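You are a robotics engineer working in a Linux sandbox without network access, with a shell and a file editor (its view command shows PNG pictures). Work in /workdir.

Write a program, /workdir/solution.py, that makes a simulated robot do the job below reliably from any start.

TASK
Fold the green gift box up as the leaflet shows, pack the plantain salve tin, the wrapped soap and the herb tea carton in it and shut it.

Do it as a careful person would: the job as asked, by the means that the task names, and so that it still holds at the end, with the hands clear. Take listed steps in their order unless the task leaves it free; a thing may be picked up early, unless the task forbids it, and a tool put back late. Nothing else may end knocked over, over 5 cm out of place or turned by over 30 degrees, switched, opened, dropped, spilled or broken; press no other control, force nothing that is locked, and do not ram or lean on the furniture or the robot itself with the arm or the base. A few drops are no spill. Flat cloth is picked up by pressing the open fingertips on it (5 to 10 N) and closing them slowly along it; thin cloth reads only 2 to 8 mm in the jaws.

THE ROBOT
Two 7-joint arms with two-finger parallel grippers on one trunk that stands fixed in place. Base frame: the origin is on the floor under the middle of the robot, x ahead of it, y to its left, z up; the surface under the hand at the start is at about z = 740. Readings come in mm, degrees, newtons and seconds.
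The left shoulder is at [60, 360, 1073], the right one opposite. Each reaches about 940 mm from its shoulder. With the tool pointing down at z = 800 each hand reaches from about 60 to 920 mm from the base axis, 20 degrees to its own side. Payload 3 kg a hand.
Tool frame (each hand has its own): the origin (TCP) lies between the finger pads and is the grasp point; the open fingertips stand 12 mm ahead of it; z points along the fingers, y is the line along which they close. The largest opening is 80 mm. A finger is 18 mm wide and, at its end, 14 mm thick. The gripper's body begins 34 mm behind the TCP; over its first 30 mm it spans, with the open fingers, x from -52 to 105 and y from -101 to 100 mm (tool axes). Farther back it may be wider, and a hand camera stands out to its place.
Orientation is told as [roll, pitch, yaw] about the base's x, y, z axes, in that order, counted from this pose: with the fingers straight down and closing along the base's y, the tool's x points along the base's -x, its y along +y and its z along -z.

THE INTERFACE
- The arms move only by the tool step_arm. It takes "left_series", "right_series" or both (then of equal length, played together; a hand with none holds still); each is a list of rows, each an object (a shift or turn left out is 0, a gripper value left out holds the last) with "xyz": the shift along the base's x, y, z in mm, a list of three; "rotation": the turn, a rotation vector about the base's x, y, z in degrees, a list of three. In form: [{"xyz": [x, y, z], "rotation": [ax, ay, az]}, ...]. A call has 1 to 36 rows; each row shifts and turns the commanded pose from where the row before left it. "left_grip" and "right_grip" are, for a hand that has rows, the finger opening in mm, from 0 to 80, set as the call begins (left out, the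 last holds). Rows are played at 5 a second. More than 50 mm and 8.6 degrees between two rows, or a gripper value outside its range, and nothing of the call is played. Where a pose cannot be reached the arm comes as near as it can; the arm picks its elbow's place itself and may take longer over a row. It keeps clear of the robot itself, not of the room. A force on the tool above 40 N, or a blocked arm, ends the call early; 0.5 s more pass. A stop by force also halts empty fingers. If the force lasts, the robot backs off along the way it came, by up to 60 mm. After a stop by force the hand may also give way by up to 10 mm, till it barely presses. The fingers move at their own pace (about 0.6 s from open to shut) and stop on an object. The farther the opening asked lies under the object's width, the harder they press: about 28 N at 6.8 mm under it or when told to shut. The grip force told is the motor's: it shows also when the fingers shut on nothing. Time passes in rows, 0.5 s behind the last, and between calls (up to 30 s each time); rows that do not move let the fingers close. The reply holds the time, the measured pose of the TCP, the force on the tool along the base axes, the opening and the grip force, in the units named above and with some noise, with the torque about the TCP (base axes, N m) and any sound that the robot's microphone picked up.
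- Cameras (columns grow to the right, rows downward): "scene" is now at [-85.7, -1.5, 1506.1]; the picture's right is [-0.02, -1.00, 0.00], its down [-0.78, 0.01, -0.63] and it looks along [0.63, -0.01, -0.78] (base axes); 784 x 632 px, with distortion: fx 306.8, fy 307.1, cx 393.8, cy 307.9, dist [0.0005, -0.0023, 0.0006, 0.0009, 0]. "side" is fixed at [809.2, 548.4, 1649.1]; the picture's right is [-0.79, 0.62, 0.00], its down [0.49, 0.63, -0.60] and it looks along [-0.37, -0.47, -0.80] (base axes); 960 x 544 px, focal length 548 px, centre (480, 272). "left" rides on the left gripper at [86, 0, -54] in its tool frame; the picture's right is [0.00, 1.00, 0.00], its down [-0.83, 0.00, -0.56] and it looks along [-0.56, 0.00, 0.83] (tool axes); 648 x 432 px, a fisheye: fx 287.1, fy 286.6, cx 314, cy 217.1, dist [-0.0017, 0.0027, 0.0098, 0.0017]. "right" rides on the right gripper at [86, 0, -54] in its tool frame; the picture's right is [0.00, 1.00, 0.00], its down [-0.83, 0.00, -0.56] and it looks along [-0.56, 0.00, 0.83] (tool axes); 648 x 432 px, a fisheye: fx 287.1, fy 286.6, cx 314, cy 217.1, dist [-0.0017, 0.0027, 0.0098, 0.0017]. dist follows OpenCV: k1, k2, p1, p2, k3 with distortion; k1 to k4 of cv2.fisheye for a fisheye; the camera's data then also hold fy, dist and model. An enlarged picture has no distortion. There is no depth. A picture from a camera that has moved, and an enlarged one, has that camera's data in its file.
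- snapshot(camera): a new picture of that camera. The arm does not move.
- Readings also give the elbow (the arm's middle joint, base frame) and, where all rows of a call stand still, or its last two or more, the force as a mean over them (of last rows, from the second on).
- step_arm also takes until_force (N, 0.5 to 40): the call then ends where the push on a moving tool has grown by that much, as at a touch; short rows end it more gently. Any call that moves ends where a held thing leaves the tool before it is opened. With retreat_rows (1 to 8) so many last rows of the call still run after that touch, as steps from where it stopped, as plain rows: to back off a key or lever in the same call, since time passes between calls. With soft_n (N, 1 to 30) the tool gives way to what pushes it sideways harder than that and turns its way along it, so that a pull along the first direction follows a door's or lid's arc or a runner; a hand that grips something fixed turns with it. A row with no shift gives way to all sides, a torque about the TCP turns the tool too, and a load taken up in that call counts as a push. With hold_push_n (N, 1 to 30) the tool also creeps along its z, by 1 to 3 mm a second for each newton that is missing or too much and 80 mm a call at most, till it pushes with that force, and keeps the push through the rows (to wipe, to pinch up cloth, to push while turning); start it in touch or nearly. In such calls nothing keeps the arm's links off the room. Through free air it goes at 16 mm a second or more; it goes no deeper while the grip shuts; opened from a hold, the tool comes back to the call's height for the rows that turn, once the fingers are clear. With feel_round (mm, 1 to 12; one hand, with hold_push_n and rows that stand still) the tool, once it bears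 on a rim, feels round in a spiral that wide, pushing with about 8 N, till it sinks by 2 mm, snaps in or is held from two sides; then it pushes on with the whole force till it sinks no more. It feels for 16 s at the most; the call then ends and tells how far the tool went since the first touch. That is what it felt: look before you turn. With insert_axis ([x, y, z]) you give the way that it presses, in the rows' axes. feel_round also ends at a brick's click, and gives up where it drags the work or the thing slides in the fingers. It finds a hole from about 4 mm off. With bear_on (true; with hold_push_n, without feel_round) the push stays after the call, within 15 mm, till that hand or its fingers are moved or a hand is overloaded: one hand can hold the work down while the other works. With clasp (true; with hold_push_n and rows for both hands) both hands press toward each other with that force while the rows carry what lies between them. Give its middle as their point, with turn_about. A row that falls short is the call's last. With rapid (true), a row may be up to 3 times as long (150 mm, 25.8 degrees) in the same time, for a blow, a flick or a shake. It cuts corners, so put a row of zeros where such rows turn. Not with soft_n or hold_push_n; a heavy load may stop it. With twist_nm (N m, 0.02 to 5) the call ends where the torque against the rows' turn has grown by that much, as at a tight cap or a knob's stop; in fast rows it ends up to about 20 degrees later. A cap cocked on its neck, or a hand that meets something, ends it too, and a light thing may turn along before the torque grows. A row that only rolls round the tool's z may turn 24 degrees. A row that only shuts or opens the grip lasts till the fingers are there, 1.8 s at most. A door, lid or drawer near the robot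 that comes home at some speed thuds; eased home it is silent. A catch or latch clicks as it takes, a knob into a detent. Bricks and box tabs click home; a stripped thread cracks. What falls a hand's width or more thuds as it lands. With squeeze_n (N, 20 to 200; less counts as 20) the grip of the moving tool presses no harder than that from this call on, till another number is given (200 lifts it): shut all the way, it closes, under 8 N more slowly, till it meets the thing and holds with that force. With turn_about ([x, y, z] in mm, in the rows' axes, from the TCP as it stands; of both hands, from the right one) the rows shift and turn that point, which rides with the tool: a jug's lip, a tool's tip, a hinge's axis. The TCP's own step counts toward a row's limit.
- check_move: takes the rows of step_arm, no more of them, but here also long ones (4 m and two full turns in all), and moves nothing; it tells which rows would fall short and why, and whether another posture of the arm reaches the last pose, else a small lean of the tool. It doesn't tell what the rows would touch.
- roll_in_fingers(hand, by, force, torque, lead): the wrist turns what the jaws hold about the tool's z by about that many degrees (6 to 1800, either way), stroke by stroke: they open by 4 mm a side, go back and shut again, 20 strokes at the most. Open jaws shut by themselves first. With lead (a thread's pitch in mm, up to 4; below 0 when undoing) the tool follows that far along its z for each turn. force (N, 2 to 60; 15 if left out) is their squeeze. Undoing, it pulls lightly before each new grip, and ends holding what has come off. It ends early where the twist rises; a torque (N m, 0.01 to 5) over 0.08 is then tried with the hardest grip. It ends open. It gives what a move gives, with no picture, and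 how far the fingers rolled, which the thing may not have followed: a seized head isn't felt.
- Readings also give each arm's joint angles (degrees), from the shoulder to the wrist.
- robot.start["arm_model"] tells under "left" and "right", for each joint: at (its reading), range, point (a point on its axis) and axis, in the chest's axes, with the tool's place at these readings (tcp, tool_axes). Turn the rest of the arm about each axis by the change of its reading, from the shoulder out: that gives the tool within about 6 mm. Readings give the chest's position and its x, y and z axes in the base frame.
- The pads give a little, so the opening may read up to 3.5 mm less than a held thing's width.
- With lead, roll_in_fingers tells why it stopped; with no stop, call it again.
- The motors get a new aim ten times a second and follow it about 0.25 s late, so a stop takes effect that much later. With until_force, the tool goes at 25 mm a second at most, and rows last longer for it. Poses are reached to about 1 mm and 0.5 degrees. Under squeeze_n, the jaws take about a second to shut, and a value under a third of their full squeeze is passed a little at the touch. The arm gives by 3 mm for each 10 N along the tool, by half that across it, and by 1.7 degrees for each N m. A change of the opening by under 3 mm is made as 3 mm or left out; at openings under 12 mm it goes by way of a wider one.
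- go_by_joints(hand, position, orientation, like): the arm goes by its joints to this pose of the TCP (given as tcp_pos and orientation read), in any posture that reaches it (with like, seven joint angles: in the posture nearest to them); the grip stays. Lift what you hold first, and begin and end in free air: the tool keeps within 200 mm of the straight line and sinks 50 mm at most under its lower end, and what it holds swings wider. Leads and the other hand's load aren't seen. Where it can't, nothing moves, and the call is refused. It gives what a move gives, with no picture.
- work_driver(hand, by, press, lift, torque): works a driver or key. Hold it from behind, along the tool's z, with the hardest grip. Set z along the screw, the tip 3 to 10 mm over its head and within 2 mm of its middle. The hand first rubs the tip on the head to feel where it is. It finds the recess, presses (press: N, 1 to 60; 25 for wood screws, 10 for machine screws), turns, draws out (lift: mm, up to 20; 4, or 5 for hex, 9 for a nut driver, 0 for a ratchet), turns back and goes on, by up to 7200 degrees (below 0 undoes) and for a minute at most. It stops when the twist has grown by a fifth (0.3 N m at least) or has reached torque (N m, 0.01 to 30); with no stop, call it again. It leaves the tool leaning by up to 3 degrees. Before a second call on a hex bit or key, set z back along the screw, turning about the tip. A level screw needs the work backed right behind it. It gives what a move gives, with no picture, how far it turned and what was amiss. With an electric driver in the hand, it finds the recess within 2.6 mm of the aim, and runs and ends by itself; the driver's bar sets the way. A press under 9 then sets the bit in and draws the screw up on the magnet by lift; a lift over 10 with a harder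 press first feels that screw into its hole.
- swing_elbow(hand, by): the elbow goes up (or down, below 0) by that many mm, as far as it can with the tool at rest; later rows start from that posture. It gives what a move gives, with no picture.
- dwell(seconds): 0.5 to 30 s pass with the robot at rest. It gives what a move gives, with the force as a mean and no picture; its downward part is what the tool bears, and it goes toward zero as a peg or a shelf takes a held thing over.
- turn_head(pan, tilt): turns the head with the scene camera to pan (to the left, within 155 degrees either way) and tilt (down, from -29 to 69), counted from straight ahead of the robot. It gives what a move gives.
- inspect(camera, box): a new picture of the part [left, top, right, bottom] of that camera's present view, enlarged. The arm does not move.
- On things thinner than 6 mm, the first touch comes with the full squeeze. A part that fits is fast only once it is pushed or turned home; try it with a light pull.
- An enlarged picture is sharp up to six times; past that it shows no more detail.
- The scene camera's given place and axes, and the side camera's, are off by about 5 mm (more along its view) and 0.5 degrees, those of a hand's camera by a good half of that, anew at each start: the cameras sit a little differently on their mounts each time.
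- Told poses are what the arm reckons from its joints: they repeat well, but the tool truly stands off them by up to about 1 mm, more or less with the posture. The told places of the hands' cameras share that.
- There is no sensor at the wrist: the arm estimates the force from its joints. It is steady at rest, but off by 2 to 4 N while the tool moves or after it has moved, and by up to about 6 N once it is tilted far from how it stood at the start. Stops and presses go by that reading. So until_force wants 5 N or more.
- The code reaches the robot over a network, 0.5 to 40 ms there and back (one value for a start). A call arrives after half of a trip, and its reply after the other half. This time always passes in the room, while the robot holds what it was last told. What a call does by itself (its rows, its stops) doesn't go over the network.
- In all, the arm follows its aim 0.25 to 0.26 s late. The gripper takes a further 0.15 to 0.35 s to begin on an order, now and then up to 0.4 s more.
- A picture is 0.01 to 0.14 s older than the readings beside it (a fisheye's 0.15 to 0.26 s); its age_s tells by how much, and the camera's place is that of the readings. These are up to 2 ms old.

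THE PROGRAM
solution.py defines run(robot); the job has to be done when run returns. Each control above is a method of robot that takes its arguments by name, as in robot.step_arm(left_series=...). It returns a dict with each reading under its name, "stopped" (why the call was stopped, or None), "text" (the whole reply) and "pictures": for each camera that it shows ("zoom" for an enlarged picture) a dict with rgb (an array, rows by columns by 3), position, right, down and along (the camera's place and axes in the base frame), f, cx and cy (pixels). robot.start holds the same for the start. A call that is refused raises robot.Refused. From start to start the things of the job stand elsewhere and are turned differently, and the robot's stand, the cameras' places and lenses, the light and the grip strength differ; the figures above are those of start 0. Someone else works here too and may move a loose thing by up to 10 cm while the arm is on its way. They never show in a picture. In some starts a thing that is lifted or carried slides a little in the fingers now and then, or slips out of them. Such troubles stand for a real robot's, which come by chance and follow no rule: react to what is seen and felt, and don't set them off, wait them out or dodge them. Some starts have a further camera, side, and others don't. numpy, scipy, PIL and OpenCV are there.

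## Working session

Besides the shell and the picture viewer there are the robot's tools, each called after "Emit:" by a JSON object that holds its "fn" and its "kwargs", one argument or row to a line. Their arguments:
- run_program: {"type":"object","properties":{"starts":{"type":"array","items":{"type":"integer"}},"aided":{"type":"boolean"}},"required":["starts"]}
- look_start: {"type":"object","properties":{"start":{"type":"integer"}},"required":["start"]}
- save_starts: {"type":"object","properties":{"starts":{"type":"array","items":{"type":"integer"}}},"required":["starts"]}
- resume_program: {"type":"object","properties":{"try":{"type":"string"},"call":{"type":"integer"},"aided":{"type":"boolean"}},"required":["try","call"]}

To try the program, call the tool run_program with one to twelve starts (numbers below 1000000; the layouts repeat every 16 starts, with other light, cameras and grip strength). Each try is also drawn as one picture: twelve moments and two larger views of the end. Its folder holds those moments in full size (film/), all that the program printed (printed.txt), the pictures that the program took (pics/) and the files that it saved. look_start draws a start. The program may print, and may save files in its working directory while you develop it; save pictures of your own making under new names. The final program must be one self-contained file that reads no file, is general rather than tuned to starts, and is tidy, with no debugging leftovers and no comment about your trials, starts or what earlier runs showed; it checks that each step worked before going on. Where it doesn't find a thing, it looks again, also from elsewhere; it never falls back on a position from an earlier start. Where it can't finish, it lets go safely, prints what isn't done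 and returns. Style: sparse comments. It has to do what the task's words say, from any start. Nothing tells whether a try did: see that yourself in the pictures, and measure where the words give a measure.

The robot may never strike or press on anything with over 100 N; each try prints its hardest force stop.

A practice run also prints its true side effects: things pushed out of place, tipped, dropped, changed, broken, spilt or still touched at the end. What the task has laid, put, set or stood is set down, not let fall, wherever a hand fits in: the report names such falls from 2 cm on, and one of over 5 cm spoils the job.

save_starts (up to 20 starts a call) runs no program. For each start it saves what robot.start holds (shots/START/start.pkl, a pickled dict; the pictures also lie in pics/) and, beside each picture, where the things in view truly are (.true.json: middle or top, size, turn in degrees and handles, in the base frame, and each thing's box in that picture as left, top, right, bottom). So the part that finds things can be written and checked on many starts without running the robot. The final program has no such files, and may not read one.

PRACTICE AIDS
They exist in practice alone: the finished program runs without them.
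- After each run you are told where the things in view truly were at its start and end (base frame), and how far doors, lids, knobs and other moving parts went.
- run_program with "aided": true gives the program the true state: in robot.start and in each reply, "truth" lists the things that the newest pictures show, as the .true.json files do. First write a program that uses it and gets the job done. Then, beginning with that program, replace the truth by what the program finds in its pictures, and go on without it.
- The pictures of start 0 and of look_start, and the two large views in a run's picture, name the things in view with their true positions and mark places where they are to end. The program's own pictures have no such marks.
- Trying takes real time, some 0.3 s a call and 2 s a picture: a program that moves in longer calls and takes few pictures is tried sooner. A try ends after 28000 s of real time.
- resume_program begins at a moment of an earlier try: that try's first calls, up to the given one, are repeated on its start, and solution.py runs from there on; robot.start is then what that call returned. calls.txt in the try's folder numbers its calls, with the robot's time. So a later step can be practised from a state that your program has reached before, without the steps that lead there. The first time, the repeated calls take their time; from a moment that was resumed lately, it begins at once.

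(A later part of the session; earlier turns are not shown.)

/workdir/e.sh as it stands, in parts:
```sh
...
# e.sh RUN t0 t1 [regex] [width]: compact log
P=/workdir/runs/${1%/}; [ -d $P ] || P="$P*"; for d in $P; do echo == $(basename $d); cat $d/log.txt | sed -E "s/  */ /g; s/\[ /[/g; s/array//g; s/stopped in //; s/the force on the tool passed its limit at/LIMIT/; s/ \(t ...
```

Emit:
{"fn": "run_program", "kwargs": {
  "starts": [39,40,46,48,49,50,52,58],
  "aided": true
}}

```text
start 39: the program ran to its end; ended at 1197 s after 696 calls; force stops 1, the hardest at 40 N; side effects: none; picture: runs/085_start39/film.png
truly, at the start (base frame, mm): green gift box middle [684.0, -72.0, 741.0], turned 135.0 degrees; plantain salve tin middle [877.0, 261.0, 749.0], turned -72.0 degrees; green gift box inside top [681.0, -75.0, 743.0], turned 135.0 degrees; wrapped soap middle [666.0, 176.0, 749.0], turned -130.0 degrees; herb tea carton middle [653.0, -355.0, 749.0], turned -120.0 degrees; green gift box tuck flap middle [518.0, -240.0, 741.0], turned to -0.0 degrees (shut 90.0, open 0.0); green gift box left lid wing middle [643.0, -259.0, 741.0], turned to 0.0 degrees (shut 90.0, open 0.0); green gift box right front ear middle [660.0, 64.0, 741.0], turned to -0.0 degrees (shut 90.0, open 0.0); green gift box lid middle [571.0, -186.0, 741.0], turned to -0.0 degrees (shut 90.0, open 0.0); green gift box right inner wall middle [553.0, 58.0, 741.0], turned to 0.0 degrees (shut 90.0, open 0.0); green gift box right wall top middle [575.0, 36.0, 741.0], turned to 0.0 degrees (shut 90.0, open 0.0); green gift box left back ear middle [708.0, -208.0, 741.0], turned to 0.0 degrees (shut 90.0, open 0.0); green gift box right outer wall middle [598.0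, 14.0, 741.0], turned to -0.0 degrees (shut 90.0, open 0.0); green gift box back wall middle [627.0, -130.0, 741.0], turned to -0.0 degrees (shut 90.0, open 0.0); green gift box right lid wing middle [498.0, -114.0, 741.0], turned to 0.0 degrees (shut 90.0, open 0.0); green gift box front wall middle [741.0, -15.0, 741.0], turned to 0.0 degrees (shut 90.0, open 0.0)
truly, at the end (base frame, mm): green gift box middle [512.0, -6.0, 742.0], turned -94.0 degrees; plantain salve tin middle [508.0, -6.0, 752.0], turned -73.0 degrees; green gift box inside top [516.0, -6.0, 743.0], turned -94.0 degrees; wrapped soap middle [518.0, 42.0, 752.0], turned 164.0 degrees; herb tea carton middle [511.0, -55.0, 753.0], turned 178.0 degrees; green gift box right wall top middle [505.0, -96.0, 798.0], turned to 93.8 degrees (shut 90.0, open 0.0); green gift box left wall top middle [519.0, 84.0, 798.0], turned to 94.8 degrees (shut 90.0, open 0.0); green gift box right outer wall middle [505.0, -99.0, 770.0], turned to 89.5 degrees (shut 90.0, open 0.0); green gift box right front ear middle [475.0, -94.0, 769.0], turned to 89.4 degrees (shut 90.0, open 0.0); green gift box right back ear middle [534.0, -98.0, 768.0], turned to 89.5 degrees (shut 90.0, open 0.0); green gift box right inner wall middle [505.0, -92.0, 770.0], turned to 85.4 degrees (shut 90.0, open 0.0); green gift box right lid wing middle [507.0, -85.0, 776.0], turned to 97.4 degrees (shut 90.0, open 0.0); green gift box left front ear middle [489.0, 86.0, 769.0], turned to 89.4 degrees (shut 90.0, open 0.0); green gift box left outer wall middle [520.0, 87.0, 770.0], turned to 89.5 degrees (shut 90.0, open 0.0); green gift box left inner wall middle [519.0, 80.0, 770.0], turned to 84.8 degrees (shut 90.0, open 0.0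); green gift box left lid wing middle [519.0, 74.0, 776.0], turned to 94.0 degrees (shut 90.0, open 0.0)
truly, parts that move: green gift box tuck flap turns from 90 (shut) to 0 (open) degrees: -0 at the start, -0 to 107.1 on the way, 88.2 at the end; green gift box left lid wing turns from 90 (shut) to 0 (open) degrees: 0 at the start, 0 to 164.7 on the way, 94 at the end; green gift box right front ear turns from 90 (shut) to 0 (open) degrees: -0 at the start, -11.3 to 131.6 on the way, 89.4 at the end; green gift box lid turns from 90 (shut) to 0 (open) degrees: -0 at the start, -1.3 to 91.3 on the way, 91.3 at the end; green gift box right inner wall turns from 90 (shut) to 0 (open) degrees: 0 at the start, -0.1 to 111.7 on the way, 85.4 at the end; green gift box right wall top turns from 90 (shut) to 0 (open) degrees: 0 at the start, -0.1 to 95.1 on the way, 93.8 at the end; green gift box left back ear turns from 90 (shut) to 0 (open) degrees: 0 at the start, -25.6 to 135.4 on the way, 89.5 at the end; green gift box right outer wall turns from 90 (shut) to 0 (open) degrees: -0 at the start, -0 to 90.5 on the way, 89.5 at the end

start 40: the program ran to its end; ended at 1146 s after 661 calls; force stops 4, the hardest at 48 N; side effects: none; picture: runs/085_start40/film.png
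truly, at the start (base frame, mm): green gift box middle [576.0, -23.0, 741.0], turned -99.0 degrees; plantain salve tin middle [526.0, 216.0, 749.0], turned -160.0 degrees; green gift box inside top [580.0, -24.0, 743.0], turned -99.0 degrees; wrapped soap middle [716.0, 296.0, 749.0], turned -158.0 degrees; herb tea carton middle [737.0, -326.0, 749.0], turned 3.0 degrees; green gift box right inner wall middle [546.0, -206.0, 741.0], turned to 0.0 degrees (shut 90.0, open 0.0); green gift box right wall top middle [551.0, -175.0, 741.0], turned to 0.0 degrees (shut 90.0, open 0.0); green gift box left inner wall middle [606.0, 160.0, 741.0], turned to 0.0 degrees (shut 90.0, open 0.0); green gift box right outer wall middle [556.0, -143.0, 741.0], turned to -0.0 degrees (shut 90.0, open 0.0); green gift box right front ear middle [479.0, -121.0, 741.0], turned to -0.0 degrees (shut 90.0, open 0.0); green gift box left wall top middle [601.0, 129.0, 741.0], turned to 0.0 degrees (shut 90.0, open 0.0); green gift box left front ear middle [516.0, 101.0, 741.0], turned to -0.0 degrees (shut 90.0, open 0.0); green gift box left outer wall middle [596.0, 97.0, 741.0], turned to -0.0 degrees (shut 90.0, open 0.0); green gift box right back ear middle [636.0, -147.0, 741.0], turned to 0.0 degrees (shut 90.0, open 0.0); green gift box front wall middle [497.0, -10.0, 741.0], turned to -0.0 degrees (shut 90.0, open 0.0); green gift box left back ear middle [673.0, 75.0, 741.0], turned to 0.0 degrees (shut 90.0, open 0.0)
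truly, at the end (base frame, mm): green gift box middle [499.0, -9.0, 742.0], turned -94.0 degrees; plantain salve tin middle [496.0, -10.0, 752.0], turned -159.0 degrees; green gift box inside top [503.0, -9.0, 743.0], turned -94.0 degrees; wrapped soap middle [507.0, 41.0, 752.0], turned 174.0 degrees; herb tea carton middle [501.0, -59.0, 753.0], turned 2.0 degrees; green gift box right wall top middle [493.0, -99.0, 798.0], turned to 94.0 degrees (shut 90.0, open 0.0); green gift box right outer wall middle [493.0, -102.0, 770.0], turned to 89.5 degrees (shut 90.0, open 0.0); green gift box left wall top middle [506.0, 81.0, 798.0], turned to 94.9 degrees (shut 90.0, open 0.0); green gift box right back ear middle [522.0, -101.0, 768.0], turned to 89.5 degrees (shut 90.0, open 0.0); green gift box right front ear middle [463.0, -97.0, 769.0], turned to 89.4 degrees (shut 90.0, open 0.0); green gift box right inner wall middle [493.0, -95.0, 770.0], turned to 85.3 degrees (shut 90.0, open 0.0); green gift box right lid wing middle [494.0, -89.0, 776.0], turned to 94.6 degrees (shut 90.0, open 0.0); green gift box left outer wall middle [506.0, 85.0, 770.0], turned to 89.6 degrees (shut 90.0, open 0.0); green gift box left front ear middle [476.0, 83.0, 769.0], turned to 89.4 degrees (shut 90.0, open 0.0); green gift box left inner wall middle [505.0, 78.0, 770.0], turned to 85.1 degrees (shut 90.0, open 0.0); green gift box left back ear middle [534.0, 79.0, 768.0], turned to 89.5 degrees (shut 90.0, open 0.0)
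truly, parts that move: green gift box right inner wall turns from 90 (shut) to 0 (open) degrees: 0 at the start, -0.1 to 111.1 on the way, 85.3 at the end; green gift box right wall top turns from 90 (shut) to 0 (open) degrees: 0 at the start, -0.1 to 95 on the way, 94 at the end; green gift box left inner wall turns from 90 (shut) to 0 (open) degrees: 0 at the start, 0 to 107.3 on the way, 85.1 at the end; green gift box right outer wall turns from 90 (shut) to 0 (open) degrees: -0 at the start, -0.1 to 90.5 on the way, 89.5 at the end; green gift box right front ear turns from 90 (shut) to 0 (open) degrees: -0 at the start, -15.8 to 133 on the way, 89.4 at the end; green gift box left wall top turns from 90 (shut) to 0 (open) degrees: 0 at the start, -0.1 to 99.5 on the way, 94.9 at the end; green gift box left front ear turns from 90 (shut) to 0 (open) degrees: -0 at the start, -15.8 to 133.7 on the way, 89.4 at the end; green gift box left outer wall turns from 90 (shut) to 0 (open) degrees: -0 at the start, -0.6 to 90.4 on the way, 89.6 at the end

start 46: the program ran to its end; ended at 1016 s after 592 calls; force stops 0; side effects: none; picture: runs/085_start46/film.png
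truly, at the start (base frame, mm): green gift box middle [547.0, -97.0, 741.0], turned -109.0 degrees; plantain salve tin middle [524.0, 192.0, 749.0], turned 2.0 degrees; green gift box inside top [551.0, -98.0, 743.0], turned -109.0 degrees; wrapped soap middle [680.0, 127.0, 749.0], turned 22.0 degrees; herb tea carton middle [584.0, -406.0, 749.0], turned 92.0 degrees; green gift box left inner wall middle [609.0, 77.0, 741.0], turned to 0.0 degrees (shut 90.0, open 0.0); green gift box left wall top middle [598.0, 48.0, 741.0], turned to 0.0 degrees (shut 90.0, open 0.0); green gift box left front ear middle [509.0, 36.0, 741.0], turned to -0.0 degrees (shut 90.0, open 0.0); green gift box left outer wall middle [587.0, 18.0, 741.0], turned to -0.0 degrees (shut 90.0, open 0.0); green gift box right lid wing middle [664.0, -248.0, 741.0], turned to 0.0 degrees (shut 90.0, open 0.0); green gift box right back ear middle [584.0, -230.0, 741.0], turned to 0.0 degrees (shut 90.0, open 0.0); green gift box left back ear middle [659.0, -17.0, 741.0], turned to 0.0 degrees (shut 90.0, open 0.0); green gift box right wall top middle [495.0, -242.0, 741.0], turned to 0.0 degrees (shut 90.0, open 0.0); green gift box right inner wall middle [485.0, -272.0, 741.0], turned to 0.0 degrees (shut 90.0, open 0.0); green gift box right outer wall middle [506.0, -212.0, 741.0], turned to -0.0 degrees (shut 90.0, open 0.0); green gift box front wall middle [471.0, -70.0, 741.0], turned to 0.0 degrees (shut 90.0, open 0.0)
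truly, at the end (base frame, mm): green gift box middle [447.0, -10.0, 742.0], turned -96.0 degrees; plantain salve tin middle [444.0, -10.0, 752.0], turned -1.0 degrees; green gift box inside top [451.0, -11.0, 743.0], turned -96.0 degrees; wrapped soap middle [455.0, 38.0, 752.0], turned -9.0 degrees; herb tea carton middle [446.0, -60.0, 753.0], turned -4.0 degrees; green gift box right wall top middle [438.0, -100.0, 798.0], turned to 93.8 degrees (shut 90.0, open 0.0); green gift box right back ear middle [466.0, -103.0, 768.0], turned to 89.5 degrees (shut 90.0, open 0.0); green gift box right outer wall middle [437.0, -103.0, 770.0], turned to 89.5 degrees (shut 90.0, open 0.0); green gift box left wall top middle [457.0, 79.0, 798.0], turned to 94.9 degrees (shut 90.0, open 0.0); green gift box right inner wall middle [438.0, -96.0, 770.0], turned to 85.5 degrees (shut 90.0, open 0.0); green gift box right lid wing middle [439.0, -90.0, 776.0], turned to 94.5 degrees (shut 90.0, open 0.0); green gift box right front ear middle [408.0, -96.0, 769.0], turned to 89.4 degrees (shut 90.0, open 0.0); green gift box left outer wall middle [458.0, 83.0, 770.0], turned to 89.5 degrees (shut 90.0, open 0.0); green gift box left front ear middle [428.0, 83.0, 769.0], turned to 89.4 degrees (shut 90.0, open 0.0); green gift box left inner wall middle [457.0, 76.0, 770.0], turned to 84.7 degrees (shut 90.0, open 0.0); green gift box left back ear middle [486.0, 76.0, 768.0], turned to 89.5 degrees (shut 90.0, open 0.0)
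truly, parts that move: green gift box left inner wall turns from 90 (shut) to 0 (open) degrees: 0 at the start, 0 to 100.2 on the way, 84.7 at the end; green gift box left wall top turns from 90 (shut) to 0 (open) degrees: 0 at the start, 0 to 99.3 on the way, 94.9 at the end; green gift box left front ear turns from 90 (shut) to 0 (open) degrees: -0 at the start, -13.7 to 130.3 on the way, 89.4 at the end; green gift box left outer wall turns from 90 (shut) to 0 (open) degrees: -0 at the start, -0.9 to 90.4 on the way, 89.5 at the end; green gift box right lid wing turns from 90 (shut) to 0 (open) degrees: 0 at the start, 0 to 158.6 on the way, 94.5 at the end; green gift box right back ear turns from 90 (shut) to 0 (open) degrees: 0 at the start, -25.3 to 137.1 on the way, 89.5 at the end; green gift box left back ear turns from 90 (shut) to 0 (open) degrees: 0 at the start, -25.3 to 139.3 on the way, 89.5 at the end; green gift box right wall top turns from 90 (shut) to 0 (open) degrees: 0 at the start, -0.1 to 95 on the way, 93.8 at the end

start 48: the program ran to its end; ended at 932 s after 530 calls; force stops 1, the hardest at 40 N; side effects: none; picture: runs/085_start48/film.png
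truly, at the start (base frame, mm): green gift box middle [545.0, -32.0, 741.0], turned -144.0 degrees; plantain salve tin middle [485.0, 407.0, 749.0], turned -113.0 degrees; green gift box inside top [547.0, -35.0, 743.0], turned -144.0 degrees; wrapped soap middle [626.0, 228.0, 749.0], turned -72.0 degrees; herb tea carton middle [502.0, -347.0, 749.0], turned -119.0 degrees; green gift box right back ear middle [501.0, -163.0, 741.0], turned to 0.0 degrees (shut 90.0, open 0.0); green gift box right lid wing middle [557.0, -223.0, 741.0], turned to 0.0 degrees (shut 90.0, open 0.0); green gift box right outer wall middle [447.0, -104.0, 741.0], turned to -0.0 degrees (shut 90.0, open 0.0); green gift box right wall top middle [421.0, -123.0, 741.0], turned to 0.0 degrees (shut 90.0, open 0.0); green gift box back wall middle [593.0, -98.0, 741.0], turned to -0.0 degrees (shut 90.0, open 0.0); green gift box right inner wall middle [396.0, -141.0, 741.0], turned to 0.0 degrees (shut 90.0, open 0.0); green gift box lid middle [640.0, -162.0, 741.0], turned to -0.0 degrees (shut 90.0, open 0.0); green gift box tuck flap middle [685.0, -223.0, 741.0], turned to -0.0 degrees (shut 90.0, open 0.0); green gift box right front ear middle [407.0, -34.0, 741.0], turned to -0.0 degrees (shut 90.0, open 0.0); green gift box left front ear middle [589.0, 99.0, 741.0], turned to -0.0 degrees (shut 90.0, open 0.0); green gift box front wall middle [497.0, 33.0, 741.0], turned to 0.0 degrees (shut 90.0, open 0.0)
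truly, at the end (base frame, mm): green gift box middle [443.0, 1.0, 742.0], turned -90.0 degrees; plantain salve tin middle [441.0, 1.0, 752.0], turned -113.0 degrees; green gift box inside top [447.0, 1.0, 743.0], turned -90.0 degrees; wrapped soap middle [444.0, 52.0, 752.0], turned -2.0 degrees; herb tea carton middle [445.0, -48.0, 753.0], turned -177.0 degrees; green gift box left wall top middle [443.0, 91.0, 798.0], turned to 94.9 degrees (shut 90.0, open 0.0); green gift box right wall top middle [443.0, -89.0, 798.0], turned to 93.7 degrees (shut 90.0, open 0.0); green gift box left outer wall middle [443.0, 95.0, 770.0], turned to 89.5 degrees (shut 90.0, open 0.0); green gift box right outer wall middle [443.0, -92.0, 770.0], turned to 89.5 degrees (shut 90.0, open 0.0); green gift box left back ear middle [472.0, 91.0, 768.0], turned to 89.5 degrees (shut 90.0, open 0.0); green gift box right back ear middle [472.0, -89.0, 768.0], turned to 89.5 degrees (shut 90.0, open 0.0); green gift box left inner wall middle [443.0, 88.0, 770.0], turned to 84.9 degrees (shut 90.0, open 0.0); green gift box right inner wall middle [443.0, -85.0, 770.0], turned to 85.6 degrees (shut 90.0, open 0.0); green gift box left front ear middle [413.0, 91.0, 769.0], turned to 89.4 degrees (shut 90.0, open 0.0); green gift box left lid wing middle [444.0, 81.0, 776.0], turned to 96.9 degrees (shut 90.0, open 0.0); green gift box right front ear middle [413.0, -89.0, 769.0], turned to 89.4 degrees (shut 90.0, open 0.0)
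truly, parts that move: green gift box right back ear turns from 90 (shut) to 0 (open) degrees: 0 at the start, -27.8 to 133.7 on the way, 89.5 at the end; green gift box right lid wing turns from 90 (shut) to 0 (open) degrees: 0 at the start, 0 to 162.9 on the way, 97 at the end; green gift box right outer wall turns from 90 (shut) to 0 (open) degrees: -0 at the start, -0 to 90.4 on the way, 89.5 at the end; green gift box right wall top turns from 90 (shut) to 0 (open) degrees: 0 at the start, -0.1 to 94.9 on the way, 93.7 at the end; green gift box back wall turns from 90 (shut) to 0 (open) degrees: -0 at the start, -0 to 147.7 on the way, 91.3 at the end; green gift box right inner wall turns from 90 (shut) to 0 (open) degrees: 0 at the start, -0.1 to 110.9 on the way, 85.6 at the end; green gift box lid turns from 90 (shut) to 0 (open) degrees: -0 at the start, -0 to 91.3 on the way, 91.3 at the end; green gift box tuck flap turns from 90 (shut) to 0 (open) degrees: -0 at the start, -0 to 109.4 on the way, 88.3 at the end

start 49: the program ran to its end; ended at 991 s after 584 calls; force stops 2, the hardest at 40 N; side effects: none; picture: runs/085_start49/film.png
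truly, at the start (base frame, mm): green gift box middle [547.0, 6.0, 741.0], turned -105.0 degrees; plantain salve tin middle [741.0, 162.0, 749.0], turned -49.0 degrees; green gift box inside top [551.0, 4.0, 743.0], turned -105.0 degrees; wrapped soap middle [513.0, 235.0, 749.0], turned -78.0 degrees; herb tea carton middle [658.0, -290.0, 749.0], turned 67.0 degrees; green gift box right lid wing middle [675.0, -136.0, 741.0], turned to 0.0 degrees (shut 90.0, open 0.0); green gift box right back ear middle [594.0, -124.0, 741.0], turned to 0.0 degrees (shut 90.0, open 0.0); green gift box right inner wall middle [498.0, -173.0, 741.0], turned to 0.0 degrees (shut 90.0, open 0.0); green gift box right wall top middle [506.0, -143.0, 741.0], turned to 0.0 degrees (shut 90.0, open 0.0); green gift box right outer wall middle [514.0, -112.0, 741.0], turned to -0.0 degrees (shut 90.0, open 0.0); green gift box left front ear middle [500.0, 135.0, 741.0], turned to -0.0 degrees (shut 90.0, open 0.0); gift box leaflet middle [898.0, -129.0, 873.0], turned -102.0 degrees; green gift box lid middle [701.0, -37.0, 741.0], turned to -0.0 degrees (shut 90.0, open 0.0); green gift box left inner wall middle [596.0, 184.0, 741.0], turned to 0.0 degrees (shut 90.0, open 0.0); green gift box left wall top middle [587.0, 154.0, 741.0], turned to 0.0 degrees (shut 90.0, open 0.0); green gift box back wall middle [625.0, -16.0, 741.0], turned to -0.0 degrees (shut 90.0, open 0.0)
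truly, at the end (base frame, mm): green gift box middle [430.0, -4.0, 741.0], turned -96.0 degrees; plantain salve tin middle [427.0, -3.0, 752.0], turned -52.0 degrees; green gift box inside top [434.0, -4.0, 743.0], turned -96.0 degrees; wrapped soap middle [439.0, 45.0, 752.0], turned -10.0 degrees; herb tea carton middle [428.0, -54.0, 752.0], turned -4.0 degrees; green gift box right wall top middle [421.0, -94.0, 798.0], turned to 93.7 degrees (shut 90.0, open 0.0); green gift box left wall top middle [439.0, 86.0, 798.0], turned to 93.9 degrees (shut 90.0, open 0.0); green gift box right back ear middle [450.0, -96.0, 768.0], turned to 89.5 degrees (shut 90.0, open 0.0); green gift box right outer wall middle [421.0, -97.0, 770.0], turned to 89.5 degrees (shut 90.0, open 0.0); green gift box left outer wall middle [440.0, 89.0, 770.0], turned to 89.5 degrees (shut 90.0, open 0.0); green gift box right inner wall middle [421.0, -90.0, 770.0], turned to 85.6 degrees (shut 90.0, open 0.0); green gift box right lid wing middle [423.0, -84.0, 776.0], turned to 94.0 degrees (shut 90.0, open 0.0); green gift box left back ear middle [468.0, 83.0, 768.0], turned to 89.5 degrees (shut 90.0, open 0.0); green gift box left front ear middle [409.0, 89.0, 769.0], turned to 89.4 degrees (shut 90.0, open 0.0); green gift box left inner wall middle [439.0, 82.0, 770.0], turned to 85.4 degrees (shut 90.0, open 0.0); green gift box right front ear middle [391.0, -90.0, 769.0], turned to 89.4 degrees (shut 90.0, open 0.0)
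truly, parts that move: green gift box right lid wing turns from 90 (shut) to 0 (open) degrees: 0 at the start, 0 to 157.9 on the way, 94 at the end; green gift box right back ear turns from 90 (shut) to 0 (open) degrees: 0 at the start, -26.3 to 138.2 on the way, 89.5 at the end; green gift box right inner wall turns from 90 (shut) to 0 (open) degrees: 0 at the start, -0.1 to 110.7 on the way, 85.6 at the end; green gift box right wall top turns from 90 (shut) to 0 (open) degrees: 0 at the start, -0.1 to 94.9 on the way, 93.7 at the end; green gift box right outer wall turns from 90 (shut) to 0 (open) degrees: -0 at the start, -0 to 90.4 on the way, 89.5 at the end; green gift box left front ear turns from 90 (shut) to 0 (open) degrees: -0 at the start, -12.5 to 130.8 on the way, 89.4 at the end; green gift box lid turns from 90 (shut) to 0 (open) degrees: -0 at the start, -0 to 91.3 on the way, 91.3 at the end; green gift box left inner wall turns from 90 (shut) to 0 (open) degrees: 0 at the start, 0 to 107.5 on the way, 85.4 at the end

start 50: the program ran to its end; ended at 1017 s after 586 calls; force stops 1, the hardest at 40 N; side effects: none; picture: runs/085_start50/film.png
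truly, at the start (base frame, mm): green gift box middle [501.0, 62.0, 741.0], turned -70.0 degrees; plantain salve tin middle [428.0, 348.0, 749.0], turned 88.0 degrees; green gift box inside top [505.0, 63.0, 743.0], turned -70.0 degrees; wrapped soap middle [782.0, 353.0, 749.0], turned -129.0 degrees; herb tea carton middle [710.0, -170.0, 749.0], turned 58.0 degrees; green gift box left inner wall middle [437.0, 236.0, 741.0], turned to 0.0 degrees (shut 90.0, open 0.0); green gift box right front ear middle [465.0, -71.0, 741.0], turned to -0.0 degrees (shut 90.0, open 0.0); green gift box front wall middle [425.0, 34.0, 741.0], turned to -0.0 degrees (shut 90.0, open 0.0); green gift box left back ear middle [537.0, 195.0, 741.0], turned to 0.0 degrees (shut 90.0, open 0.0); green gift box left wall top middle [448.0, 207.0, 741.0], turned to 0.0 degrees (shut 90.0, open 0.0); green gift box left lid wing middle [617.0, 214.0, 741.0], turned to 0.0 degrees (shut 90.0, open 0.0); green gift box right outer wall middle [543.0, -53.0, 741.0], turned to -0.0 degrees (shut 90.0, open 0.0); green gift box left outer wall middle [459.0, 177.0, 741.0], turned to -0.0 degrees (shut 90.0, open 0.0); green gift box right wall top middle [553.0, -82.0, 741.0], turned to 0.0 degrees (shut 90.0, open 0.0); green gift box right inner wall middle [564.0, -112.0, 741.0], turned to 0.0 degrees (shut 90.0, open 0.0); green gift box left front ear middle [387.0, 141.0, 741.0], turned to -0.0 degrees (shut 90.0, open 0.0)
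truly, at the end (base frame, mm): green gift box middle [447.0, 51.0, 741.0], turned -88.0 degrees; plantain salve tin middle [445.0, 52.0, 752.0], turned 87.0 degrees; green gift box inside top [451.0, 51.0, 743.0], turned -88.0 degrees; wrapped soap middle [448.0, 100.0, 752.0], turned 179.0 degrees; herb tea carton middle [451.0, 3.0, 752.0], turned 5.0 degrees; green gift box left wall top middle [444.0, 141.0, 798.0], turned to 93.9 degrees (shut 90.0, open 0.0); green gift box left outer wall middle [444.0, 145.0, 770.0], turned to 89.5 degrees (shut 90.0, open 0.0); green gift box left back ear middle [473.0, 142.0, 768.0], turned to 89.5 degrees (shut 90.0, open 0.0); green gift box left inner wall middle [444.0, 138.0, 770.0], turned to 85.4 degrees (shut 90.0, open 0.0); green gift box left lid wing middle [445.0, 132.0, 776.0], turned to 94.5 degrees (shut 90.0, open 0.0); green gift box left front ear middle [414.0, 140.0, 769.0], turned to 89.4 degrees (shut 90.0, open 0.0); green gift box lid middle [447.0, 51.0, 796.0], turned to 91.3 degrees (shut 90.0, open 0.0); green gift box right wall top middle [450.0, -39.0, 798.0], turned to 94.0 degrees (shut 90.0, open 0.0); green gift box back wall middle [499.0, 53.0, 770.0], turned to 91.3 degrees (shut 90.0, open 0.0); green gift box right outer wall middle [451.0, -42.0, 770.0], turned to 89.5 degrees (shut 90.0, open 0.0); green gift box tuck flap middle [397.0, 49.0, 769.0], turned to 88.3 degrees (shut 90.0, open 0.0)
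truly, parts that move: green gift box left inner wall turns from 90 (shut) to 0 (open) degrees: 0 at the start, 0 to 108.7 on the way, 85.4 at the end; green gift box right front ear turns from 90 (shut) to 0 (open) degrees: -0 at the start, -17.3 to 134.3 on the way, 89.5 at the end; green gift box front wall turns from 90 (shut) to 0 (open) degrees: -0 at the start, -0 to 142.5 on the way, 89.1 at the end; green gift box left back ear turns from 90 (shut) to 0 (open) degrees: 0 at the start, -27.8 to 135.9 on the way, 89.5 at the end; green gift box left wall top turns from 90 (shut) to 0 (open) degrees: 0 at the start, -0.1 to 99.6 on the way, 93.9 at the end; green gift box left lid wing turns from 90 (shut) to 0 (open) degrees: 0 at the start, 0 to 158.6 on the way, 94.5 at the end; green gift box right outer wall turns from 90 (shut) to 0 (open) degrees: -0 at the start, -0 to 90.4 on the way, 89.5 at the end; green gift box left outer wall turns from 90 (shut) to 0 (open) degrees: -0 at the start, -0.1 to 90.4 on the way, 89.5 at the end

start 52: the program ran to its end; ended at 992 s after 571 calls; force stops 1, the hardest at 40 N; side effects: none; picture: runs/085_start52/film.png
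truly, at the start (base frame, mm): green gift box middle [523.0, -91.0, 741.0], turned 156.0 degrees; plantain salve tin middle [463.0, 211.0, 749.0], turned -179.0 degrees; green gift box inside top [522.0, -94.0, 743.0], turned 156.0 degrees; wrapped soap middle [519.0, 110.0, 749.0], turned 121.0 degrees; herb tea carton middle [640.0, -494.0, 749.0], turned -4.0 degrees; green gift box front wall middle [556.0, -17.0, 741.0], turned to 0.0 degrees (shut 90.0, open 0.0); green gift box left lid wing middle [553.0, -279.0, 741.0], turned to 0.0 degrees (shut 90.0, open 0.0); green gift box right front ear middle [452.0, 28.0, 741.0], turned to -0.0 degrees (shut 90.0, open 0.0); green gift box left back ear middle [595.0, -209.0, 741.0], turned to 0.0 degrees (shut 90.0, open 0.0); green gift box lid middle [459.0, -238.0, 741.0], turned to -0.0 degrees (shut 90.0, open 0.0); green gift box left front ear middle [659.0, -63.0, 741.0], turned to -0.0 degrees (shut 90.0, open 0.0); green gift box tuck flap middle [429.0, -307.0, 741.0], turned to -0.0 degrees (shut 90.0, open 0.0); green gift box back wall middle [491.0, -165.0, 741.0], turned to -0.0 degrees (shut 90.0, open 0.0); green gift box left outer wall middle [635.0, -140.0, 741.0], turned to -0.0 degrees (shut 90.0, open 0.0); green gift box left wall top middle [664.0, -153.0, 741.0], turned to 0.0 degrees (shut 90.0, open 0.0); green gift box left inner wall middle [693.0, -165.0, 741.0], turned to 0.0 degrees (shut 90.0, open 0.0)
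truly, at the end (base frame, mm): green gift box middle [428.0, -13.0, 742.0], turned -101.0 degrees; plantain salve tin middle [425.0, -12.0, 752.0], turned 176.0 degrees; green gift box inside top [432.0, -14.0, 743.0], turned -101.0 degrees; wrapped soap middle [440.0, 37.0, 752.0], turned 166.0 degrees; herb tea carton middle [422.0, -63.0, 753.0], turned -8.0 degrees; green gift box right wall top middle [411.0, -102.0, 798.0], turned to 93.8 degrees (shut 90.0, open 0.0); green gift box right back ear middle [440.0, -107.0, 768.0], turned to 89.5 degrees (shut 90.0, open 0.0); green gift box right outer wall middle [411.0, -105.0, 770.0], turned to 89.5 degrees (shut 90.0, open 0.0); green gift box left wall top middle [445.0, 76.0, 798.0], turned to 94.9 degrees (shut 90.0, open 0.0); green gift box right inner wall middle [412.0, -98.0, 770.0], turned to 85.5 degrees (shut 90.0, open 0.0); green gift box right lid wing middle [414.0, -91.0, 776.0], turned to 96.5 degrees (shut 90.0, open 0.0); green gift box right front ear middle [382.0, -96.0, 769.0], turned to 89.4 degrees (shut 90.0, open 0.0); green gift box left outer wall middle [445.0, 79.0, 770.0], turned to 89.5 degrees (shut 90.0, open 0.0); green gift box left front ear middle [415.0, 81.0, 769.0], turned to 89.4 degrees (shut 90.0, open 0.0); green gift box left inner wall middle [444.0, 72.0, 770.0], turned to 84.4 degrees (shut 90.0, open 0.0); green gift box left back ear middle [473.0, 70.0, 768.0], turned to 89.5 degrees (shut 90.0, open 0.0)
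truly, parts that move: green gift box front wall turns from 90 (shut) to 0 (open) degrees: 0 at the start, 0 to 141.5 on the way, 89.1 at the end; green gift box left lid wing turns from 90 (shut) to 0 (open) degrees: 0 at the start, -0.4 to 160 on the way, 95.4 at the end; green gift box right front ear turns from 90 (shut) to 0 (open) degrees: -0 at the start, -14 to 135.9 on the way, 89.4 at the end; green gift box left back ear turns from 90 (shut) to 0 (open) degrees: 0 at the start, -25.8 to 136.1 on the way, 89.5 at the end; green gift box lid turns from 90 (shut) to 0 (open) degrees: -0 at the start, -0 to 91.3 on the way, 91.3 at the end; green gift box left front ear turns from 90 (shut) to 0 (open) degrees: -0 at the start, -14 to 129.5 on the way, 89.4 at the end; green gift box tuck flap turns from 90 (shut) to 0 (open) degrees: -0 at the start, -0 to 113.3 on the way, 88.3 at the end; green gift box back wall turns from 90 (shut) to 0 (open) degrees: -0 at the start, -0 to 147.1 on the way, 91.3 at the end

start 58: the program ran to its end; ended at 1086 s after 630 calls; force stops 2, the hardest at 40 N; side effects: none; picture: runs/085_start58/film.png
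truly, at the start (base frame, mm): green gift box middle [617.0, 93.0, 741.0], turned 173.0 degrees; plantain salve tin middle [423.0, 277.0, 749.0], turned -139.0 degrees; green gift box inside top [617.0, 89.0, 743.0], turned 173.0 degrees; wrapped soap middle [447.0, 419.0, 749.0], turned -166.0 degrees; herb tea carton middle [547.0, -271.0, 749.0], turned -131.0 degrees; green gift box lid middle [597.0, -66.0, 741.0], turned to -0.0 degrees (shut 90.0, open 0.0); green gift box right lid wing middle [495.0, -54.0, 741.0], turned to 0.0 degrees (shut 90.0, open 0.0); green gift box tuck flap middle [587.0, -141.0, 741.0], turned to -0.0 degrees (shut 90.0, open 0.0); green gift box back wall middle [607.0, 12.0, 741.0], turned to -0.0 degrees (shut 90.0, open 0.0); green gift box right front ear middle [516.0, 186.0, 741.0], turned to -0.0 degrees (shut 90.0, open 0.0); green gift box right back ear middle [495.0, 28.0, 741.0], turned to 0.0 degrees (shut 90.0, open 0.0); green gift box left lid wing middle [699.0, -80.0, 741.0], turned to 0.0 degrees (shut 90.0, open 0.0); green gift box right wall top middle [465.0, 113.0, 741.0], turned to 0.0 degrees (shut 90.0, open 0.0); green gift box right outer wall middle [496.0, 109.0, 741.0], turned to -0.0 degrees (shut 90.0, open 0.0); green gift box right inner wall middle [434.0, 117.0, 741.0], turned to 0.0 degrees (shut 90.0, open 0.0); green gift box front wall middle [628.0, 173.0, 741.0], turned to 0.0 degrees (shut 90.0, open 0.0)
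truly, at the end (base frame, mm): green gift box middle [460.0, 2.0, 741.0], turned -88.0 degrees; plantain salve tin middle [459.0, 3.0, 752.0], turned -138.0 degrees; green gift box inside top [464.0, 3.0, 743.0], turned -88.0 degrees; wrapped soap middle [461.0, 51.0, 752.0], turned 180.0 degrees; herb tea carton middle [465.0, -47.0, 752.0], turned -175.0 degrees; green gift box left wall top middle [457.0, 93.0, 798.0], turned to 94.9 degrees (shut 90.0, open 0.0); green gift box right wall top middle [464.0, -88.0, 798.0], turned to 93.7 degrees (shut 90.0, open 0.0); green gift box left outer wall middle [457.0, 96.0, 770.0], turned to 89.6 degrees (shut 90.0, open 0.0); green gift box left back ear middle [486.0, 94.0, 768.0], turned to 89.5 degrees (shut 90.0, open 0.0); green gift box right outer wall middle [464.0, -91.0, 770.0], turned to 89.5 degrees (shut 90.0, open 0.0); green gift box left inner wall middle [457.0, 89.0, 770.0], turned to 85.2 degrees (shut 90.0, open 0.0); green gift box left front ear middle [427.0, 91.0, 769.0], turned to 89.4 degrees (shut 90.0, open 0.0); green gift box left lid wing middle [458.0, 82.0, 776.0], turned to 97.8 degrees (shut 90.0, open 0.0); green gift box right back ear middle [493.0, -86.0, 768.0], turned to 89.5 degrees (shut 90.0, open 0.0); green gift box right front ear middle [434.0, -89.0, 769.0], turned to 89.4 degrees (shut 90.0, open 0.0); green gift box right inner wall middle [464.0, -84.0, 770.0], turned to 85.6 degrees (shut 90.0, open 0.0)
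truly, parts that move: green gift box lid turns from 90 (shut) to 0 (open) degrees: -0 at the start, -0 to 91.3 on the way, 91.3 at the end; green gift box right lid wing turns from 90 (shut) to 0 (open) degrees: 0 at the start, 0 to 159.6 on the way, 95.1 at the end; green gift box tuck flap turns from 90 (shut) to 0 (open) degrees: -0 at the start, -0 to 111 on the way, 88.3 at the end; green gift box back wall turns from 90 (shut) to 0 (open) degrees: -0 at the start, -0 to 148.1 on the way, 91.3 at the end; green gift box right front ear turns from 90 (shut) to 0 (open) degrees: -0 at the start, -17.3 to 131.8 on the way, 89.4 at the end; green gift box right back ear turns from 90 (shut) to 0 (open) degrees: 0 at the start, -27.8 to 140.3 on the way, 89.5 at the end; green gift box left lid wing turns from 90 (shut) to 0 (open) degrees: 0 at the start, 0 to 163.9 on the way, 97.8 at the end; green gift box right wall top turns from 90 (shut) to 0 (open) degrees: 0 at the start, -0.1 to 96.4 on the way, 93.7 at the end
```

```bash
cd /workdir && cp -r src keep/src_085; for d in runs/085*; do echo == $d; grep -E "back held|back=4[0-9]/|back=3[0-9]/" $d/log.txt | sed -E 's/ p\[.*g[0-9.]+ / /; s/  */ /g' | cut -c1-150; grep -A1 "back held" $d/log.txt | tail -1 | sed -E 's/  */ /g' | cut -c1-110;  grep -E "passed its|^[a-z_]+:|reach" $d/log.txt | sed -E 's/\(the readings.*//; s/stopped in //; s/the force on the tool passed its limit at/LIMIT/' | cut -c1-120; tail -2 $d/log.txt | sed -E 's/  */ /g' | cut -c1-150; done
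```

```text
== runs/085_start39
[257.4] #47 Box(520.0,-2.1,266.9) sh1.00 [ 0. -0.1 -0.1] front=83 back=42/40 lid=2/1 feL=-1 beL=5/0 feR=-1/-1 beR=4/0
[292] back held: l wingR=2 back=147 beR=-26 lid=6 beL=-26 front=82 box[ 0.1 -4. 1. ] yaw-0.9 tilt0
[306.4] #49 Box(515.3,-2.3,265.3) sh0.99 [ 0.3 -0.3 0.3] front=84 back=87 lid=7 feL=1/-1 beL=-13 feR=-1/-1 beR
stow: a move was cut short: row 4 (right hand): the held thing left the tool; the commanded pose is now the measured one
[1186.4] #136 Box(512.2,-6.4,266.0) sh0.92 [ 0.2 -0.4 0. ] lid=93 tuck=90 wingL=99/94 topL=90/95 innerL=90/85 wingR=94/97 innerR=90/85
[1196.9] #137 Box(512.2,-6.4,266.0) sh0.82 [ 0.2 -0.4 0. ] lid=90/91 tuck=90/88 topL=90/95 innerL=90/85 wingR=90/97
== runs/085_start40
[220.1] #40 Box(502.1,0.6,268.2) sh1.00 [ 2.1 -0.4 0.2] front=84 back=41/39 lid=1/1 feL=-3 beL=5/0 feR=-3/-3 beR=4/0
[254] back held: l wingR=2 back=146 beR=-24 lid=6 beL=-24 front=83 box[-0.2 -5.1 1. ] yaw-1.2 tilt0
[268.2] #42 Box(497.4,0.2,266.7) sh0.99 [ 1.4 -0.8 -0.3] front=85 back=86 lid=6 feL=-2/-3 beL=-12 feR=-3/-3 be
[729.8] ! ['bear_again:265', 'bear:292'] row 1 (right hand): LIMIT 40 N (the reading
[731.9] ! ['bear_again:265', 'bear:292'] row 7 (left hand): LIMIT 46 N 
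[734.1] ! ['bear_again:265', 'bear:292'] row 8 (left hand): LIMIT 48 N 
[736.2] ! ['bear_again:265', 'bear:292'] row 8 (left hand): LIMIT 44 N 
draw_in: a move was cut short: row 8 (left hand): LIMIT 44 N 
[1135.2] #117 Box(500.7,-9.2,266.2) sh0.90 [ 1.7 -0.2 0.2] lid=93 tuck=90 wingL=97 topL=90/95 innerL=90/85 wingR=94/95 innerR=90/85
[1145.5] #118 Box(500.7,-9.2,266.2) sh0.79 [ 1.7 -0.2 0.2] lid=90/91 tuck=90/88 wingL=90/99 topL=90/95 innerL=90/85 wingR=90/95
== runs/085_start46
[224.7] #40 Box(417.9,-8.3,267.4) sh1.00 [ 0.9 -0.3 -0.6] front=84 back=39/38 lid=2/1 feL=-1 beL=3/0 feR=-1/-1 beR=4/0
[259] back held: l wingR=2 back=147 beR=-25 lid=7 beL=-25 front=83 box[ 1. -4.9 1. ] yaw-0.4 tilt0
[273.1] #42 Box(412.9,-9.1,266.0) sh0.99 [ 0.9 -0.1 -0. ] front=84 back=87 lid=7 feL=-0 beL=-12/-11 feR=-1/-1 
[1005.6] #109 Box(448.7,-10.0,-96.2) sh0.99 [ 1.7 0. -0.2] lid=93 tuck=90 wingL=97 topL=90/95 innerL=90/85 wingR=94/94 innerR=90/86
[1015.7] #110 Box(448.7,-10.0,-96.2) sh0.80 [ 1.7 0. -0.2] lid=90/91 tuck=90/88 wingL=90/96 topL=90/95 innerL=90/85 wingR=90/94
== runs/085_start48
[181.2] #28 Box(416.8,1.4,270.9) sh1.00 [ 0.8 -0.6 -0.1] front=84 back=41/40 lid=2/1 feL=-5 beL=3/0 feR=-5/-5 beR=3/0
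[215] back held: l wingR=2 back=148 beR=-28 lid=6 beL=-28 front=84 box[ 1.3 -4.8 1. ] yaw-0.9 tilt0
[228.5] #30 Box(411.4,-0.1,269.2) sh0.98 [ 0.4 -0.1 0.2] front=85 back=87 lid=6 feL=-4/-5 beL=-13/-12 feR=-5 b
[56.0] ! ['attempt:1220', 'slide_blank:746'] row 25 (right hand): LIMIT 40 N (the readin
[921.8] #96 Box(443.5,0.8,-89.9) sh0.97 [ 0.5 -0.2 0.1] lid=93 tuck=90 wingL=97/97 topL=90/95 innerL=90/85 wingR=97 innerR=90/86
[932.2] #97 Box(443.5,0.8,-89.9) sh0.78 [ 0.5 -0.2 0.1] lid=90/91 tuck=90/88 wingL=90/97 topL=90/95 innerL=90/85 wingR=90/97
== runs/085_start49
[230.2] #41 Box(431.2,-4.8,266.3) sh1.00 [1.2 0.2 0.3] front=83 back=40/40 lid=2/1 feL=-1 beL=5/0 feR=-1/-1 beR=2/0
[265] back held: l wingR=2 back=147 beR=-26 lid=7 beL=-26 front=82 box[ 1.6 -5.1 1. ] yaw-1.3 tilt0
[280.6] #43 Box(427.1,-5.6,265.2) sh0.99 [1.1 0.4 0.2] front=84 back=87 lid=7 feL=0/-1 beL=-13/-11 feR=-1 beR=
[102.7] ! ['attempt:1220', 'slide_blank:746'] row 16 (right hand): LIMIT 40 N (the readin
[142.5] ! ['front_wall:1262', 'fold_front:760'] row 9 (left hand): LIMIT 40 N 
[980.9] #109 Box(431.5,-2.9,264.4) sh0.99 [1.5 1.1 0.4] lid=93 tuck=90 wingL=98 innerL=90/85 wingR=93/94 innerR=90/86
[990.9] #110 Box(431.5,-2.9,264.4) sh0.81 [1.5 1.1 0.4] lid=90/91 tuck=90/88 wingL=90/96 innerL=90/85
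== runs/085_start50
[216.9] #40 Box(422.2,50.7,272.9) sh1.00 [ 2.2 1.7 -0.1] front=84 back=40/40 lid=2/1 feL=-6 beL=3/0 feR=-5/-6 beR=1/0
[252] back held: l wingR=2 back=148 beR=-28 lid=7 beL=-28 front=84 box[ 1.4 -5.2 1. ] yaw-0.9 tilt0
[265.9] #42 Box(417.4,50.0,271.9) sh0.98 [ 1.4 1. -0.1] front=85 back=88 lid=7/6 feL=-4/-6 beL=-13/-12 feR=-5 
[93.8] ! ['attempt:1220', 'slide_blank:746'] row 15 (left hand): LIMIT 40 N (the reading
[1006.1] #109 Box(448.7,52.5,-88.1) sh0.96 [ 1.7 1.5 -0.1] lid=93/91 tuck=90/88 wingL=96/94 innerL=90/85 wingR=93
[1016.6] #110 Box(448.7,52.5,-88.1) sh0.76 [ 1.7 1.5 -0.1] lid=90/91 tuck=90/88 wingL=90/94 innerL=90/85 wingR=90/96
== runs/085_start52
[248.5] #44 Box(430.7,-9.5,263.7) sh1.00 [ 1.7 0.5 -0.3] front=84 back=41/40 lid=2/1 feL=-0 beL=2/0 feR=-1/-1 beR=0/0
[282] back held: l wingR=2 back=147 beR=-26 lid=7 beL=-26 front=83 box[ 0.9 -3.6 1. ] yaw-0.7 tilt0
[297.2] #46 Box(426.7,-10.3,262.0) sh0.99 [ 0.7 -0.3 -0. ] front=84 back=87 lid=7 feL=0/-1 beL=-12/-11 feR=-1/
[121.1] ! ['attempt:1220', 'slide_blank:746'] row 18 (right hand): LIMIT 40 N (the readin
[982.3] #111 Box(429.0,-12.3,259.1) sh0.99 [1. 0.7 0.1] lid=94 tuck=90 wingL=97 topL=90/95 innerL=90/84 wingR=88/96 innerR=90/86
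[992.3] #112 Box(429.0,-12.3,259.1) sh0.72 [1. 0.7 0.1] lid=88/91 tuck=88/88 wingL=90/95 topL=90/95 innerL=90/84 wingR=90/96
== runs/085_start58
[247.7] #46 Box(448.9,3.9,272.6) sh1.00 [-0.1 0.9 -0.4] front=84 back=40/40 lid=2/1 feL=-5 beL=-1/0 feR=-5/-5 beR=1/0
[282] back held: l wingR=2 back=148 beR=-28 lid=7 beL=-28 front=84 box[ 1.7 -3.9 1. ] yaw-0.6 tilt0
[296.6] #48 Box(444.1,2.5,271.4) sh0.98 [0.1 0.5 0.4] front=84 back=88 lid=8 feL=-4/-5 beL=-14/-12 feR=-5/-5 b
[117.6] ! ['attempt:1220', 'slide_blank:745'] row 3 (left hand): LIMIT 40 N 
[122.3] ! ['attempt:1220', 'slide_blank:746'] row 17 (right hand): LIMIT 40 N (the readin
[1075.0] #116 Box(460.3,3.0,-87.6) sh0.97 [0.3 1. 0.4] lid=93 tuck=90 wingL=93/98 topL=90/95 innerL=90/85 wingR=96 innerR=90/86
[1085.5] #117 Box(460.3,3.0,-87.6) sh0.87 [0.3 1. 0.4] lid=90/91 tuck=90/88 wingL=90/98 topL=90/95 innerL=90/85 wingR=90/95
```

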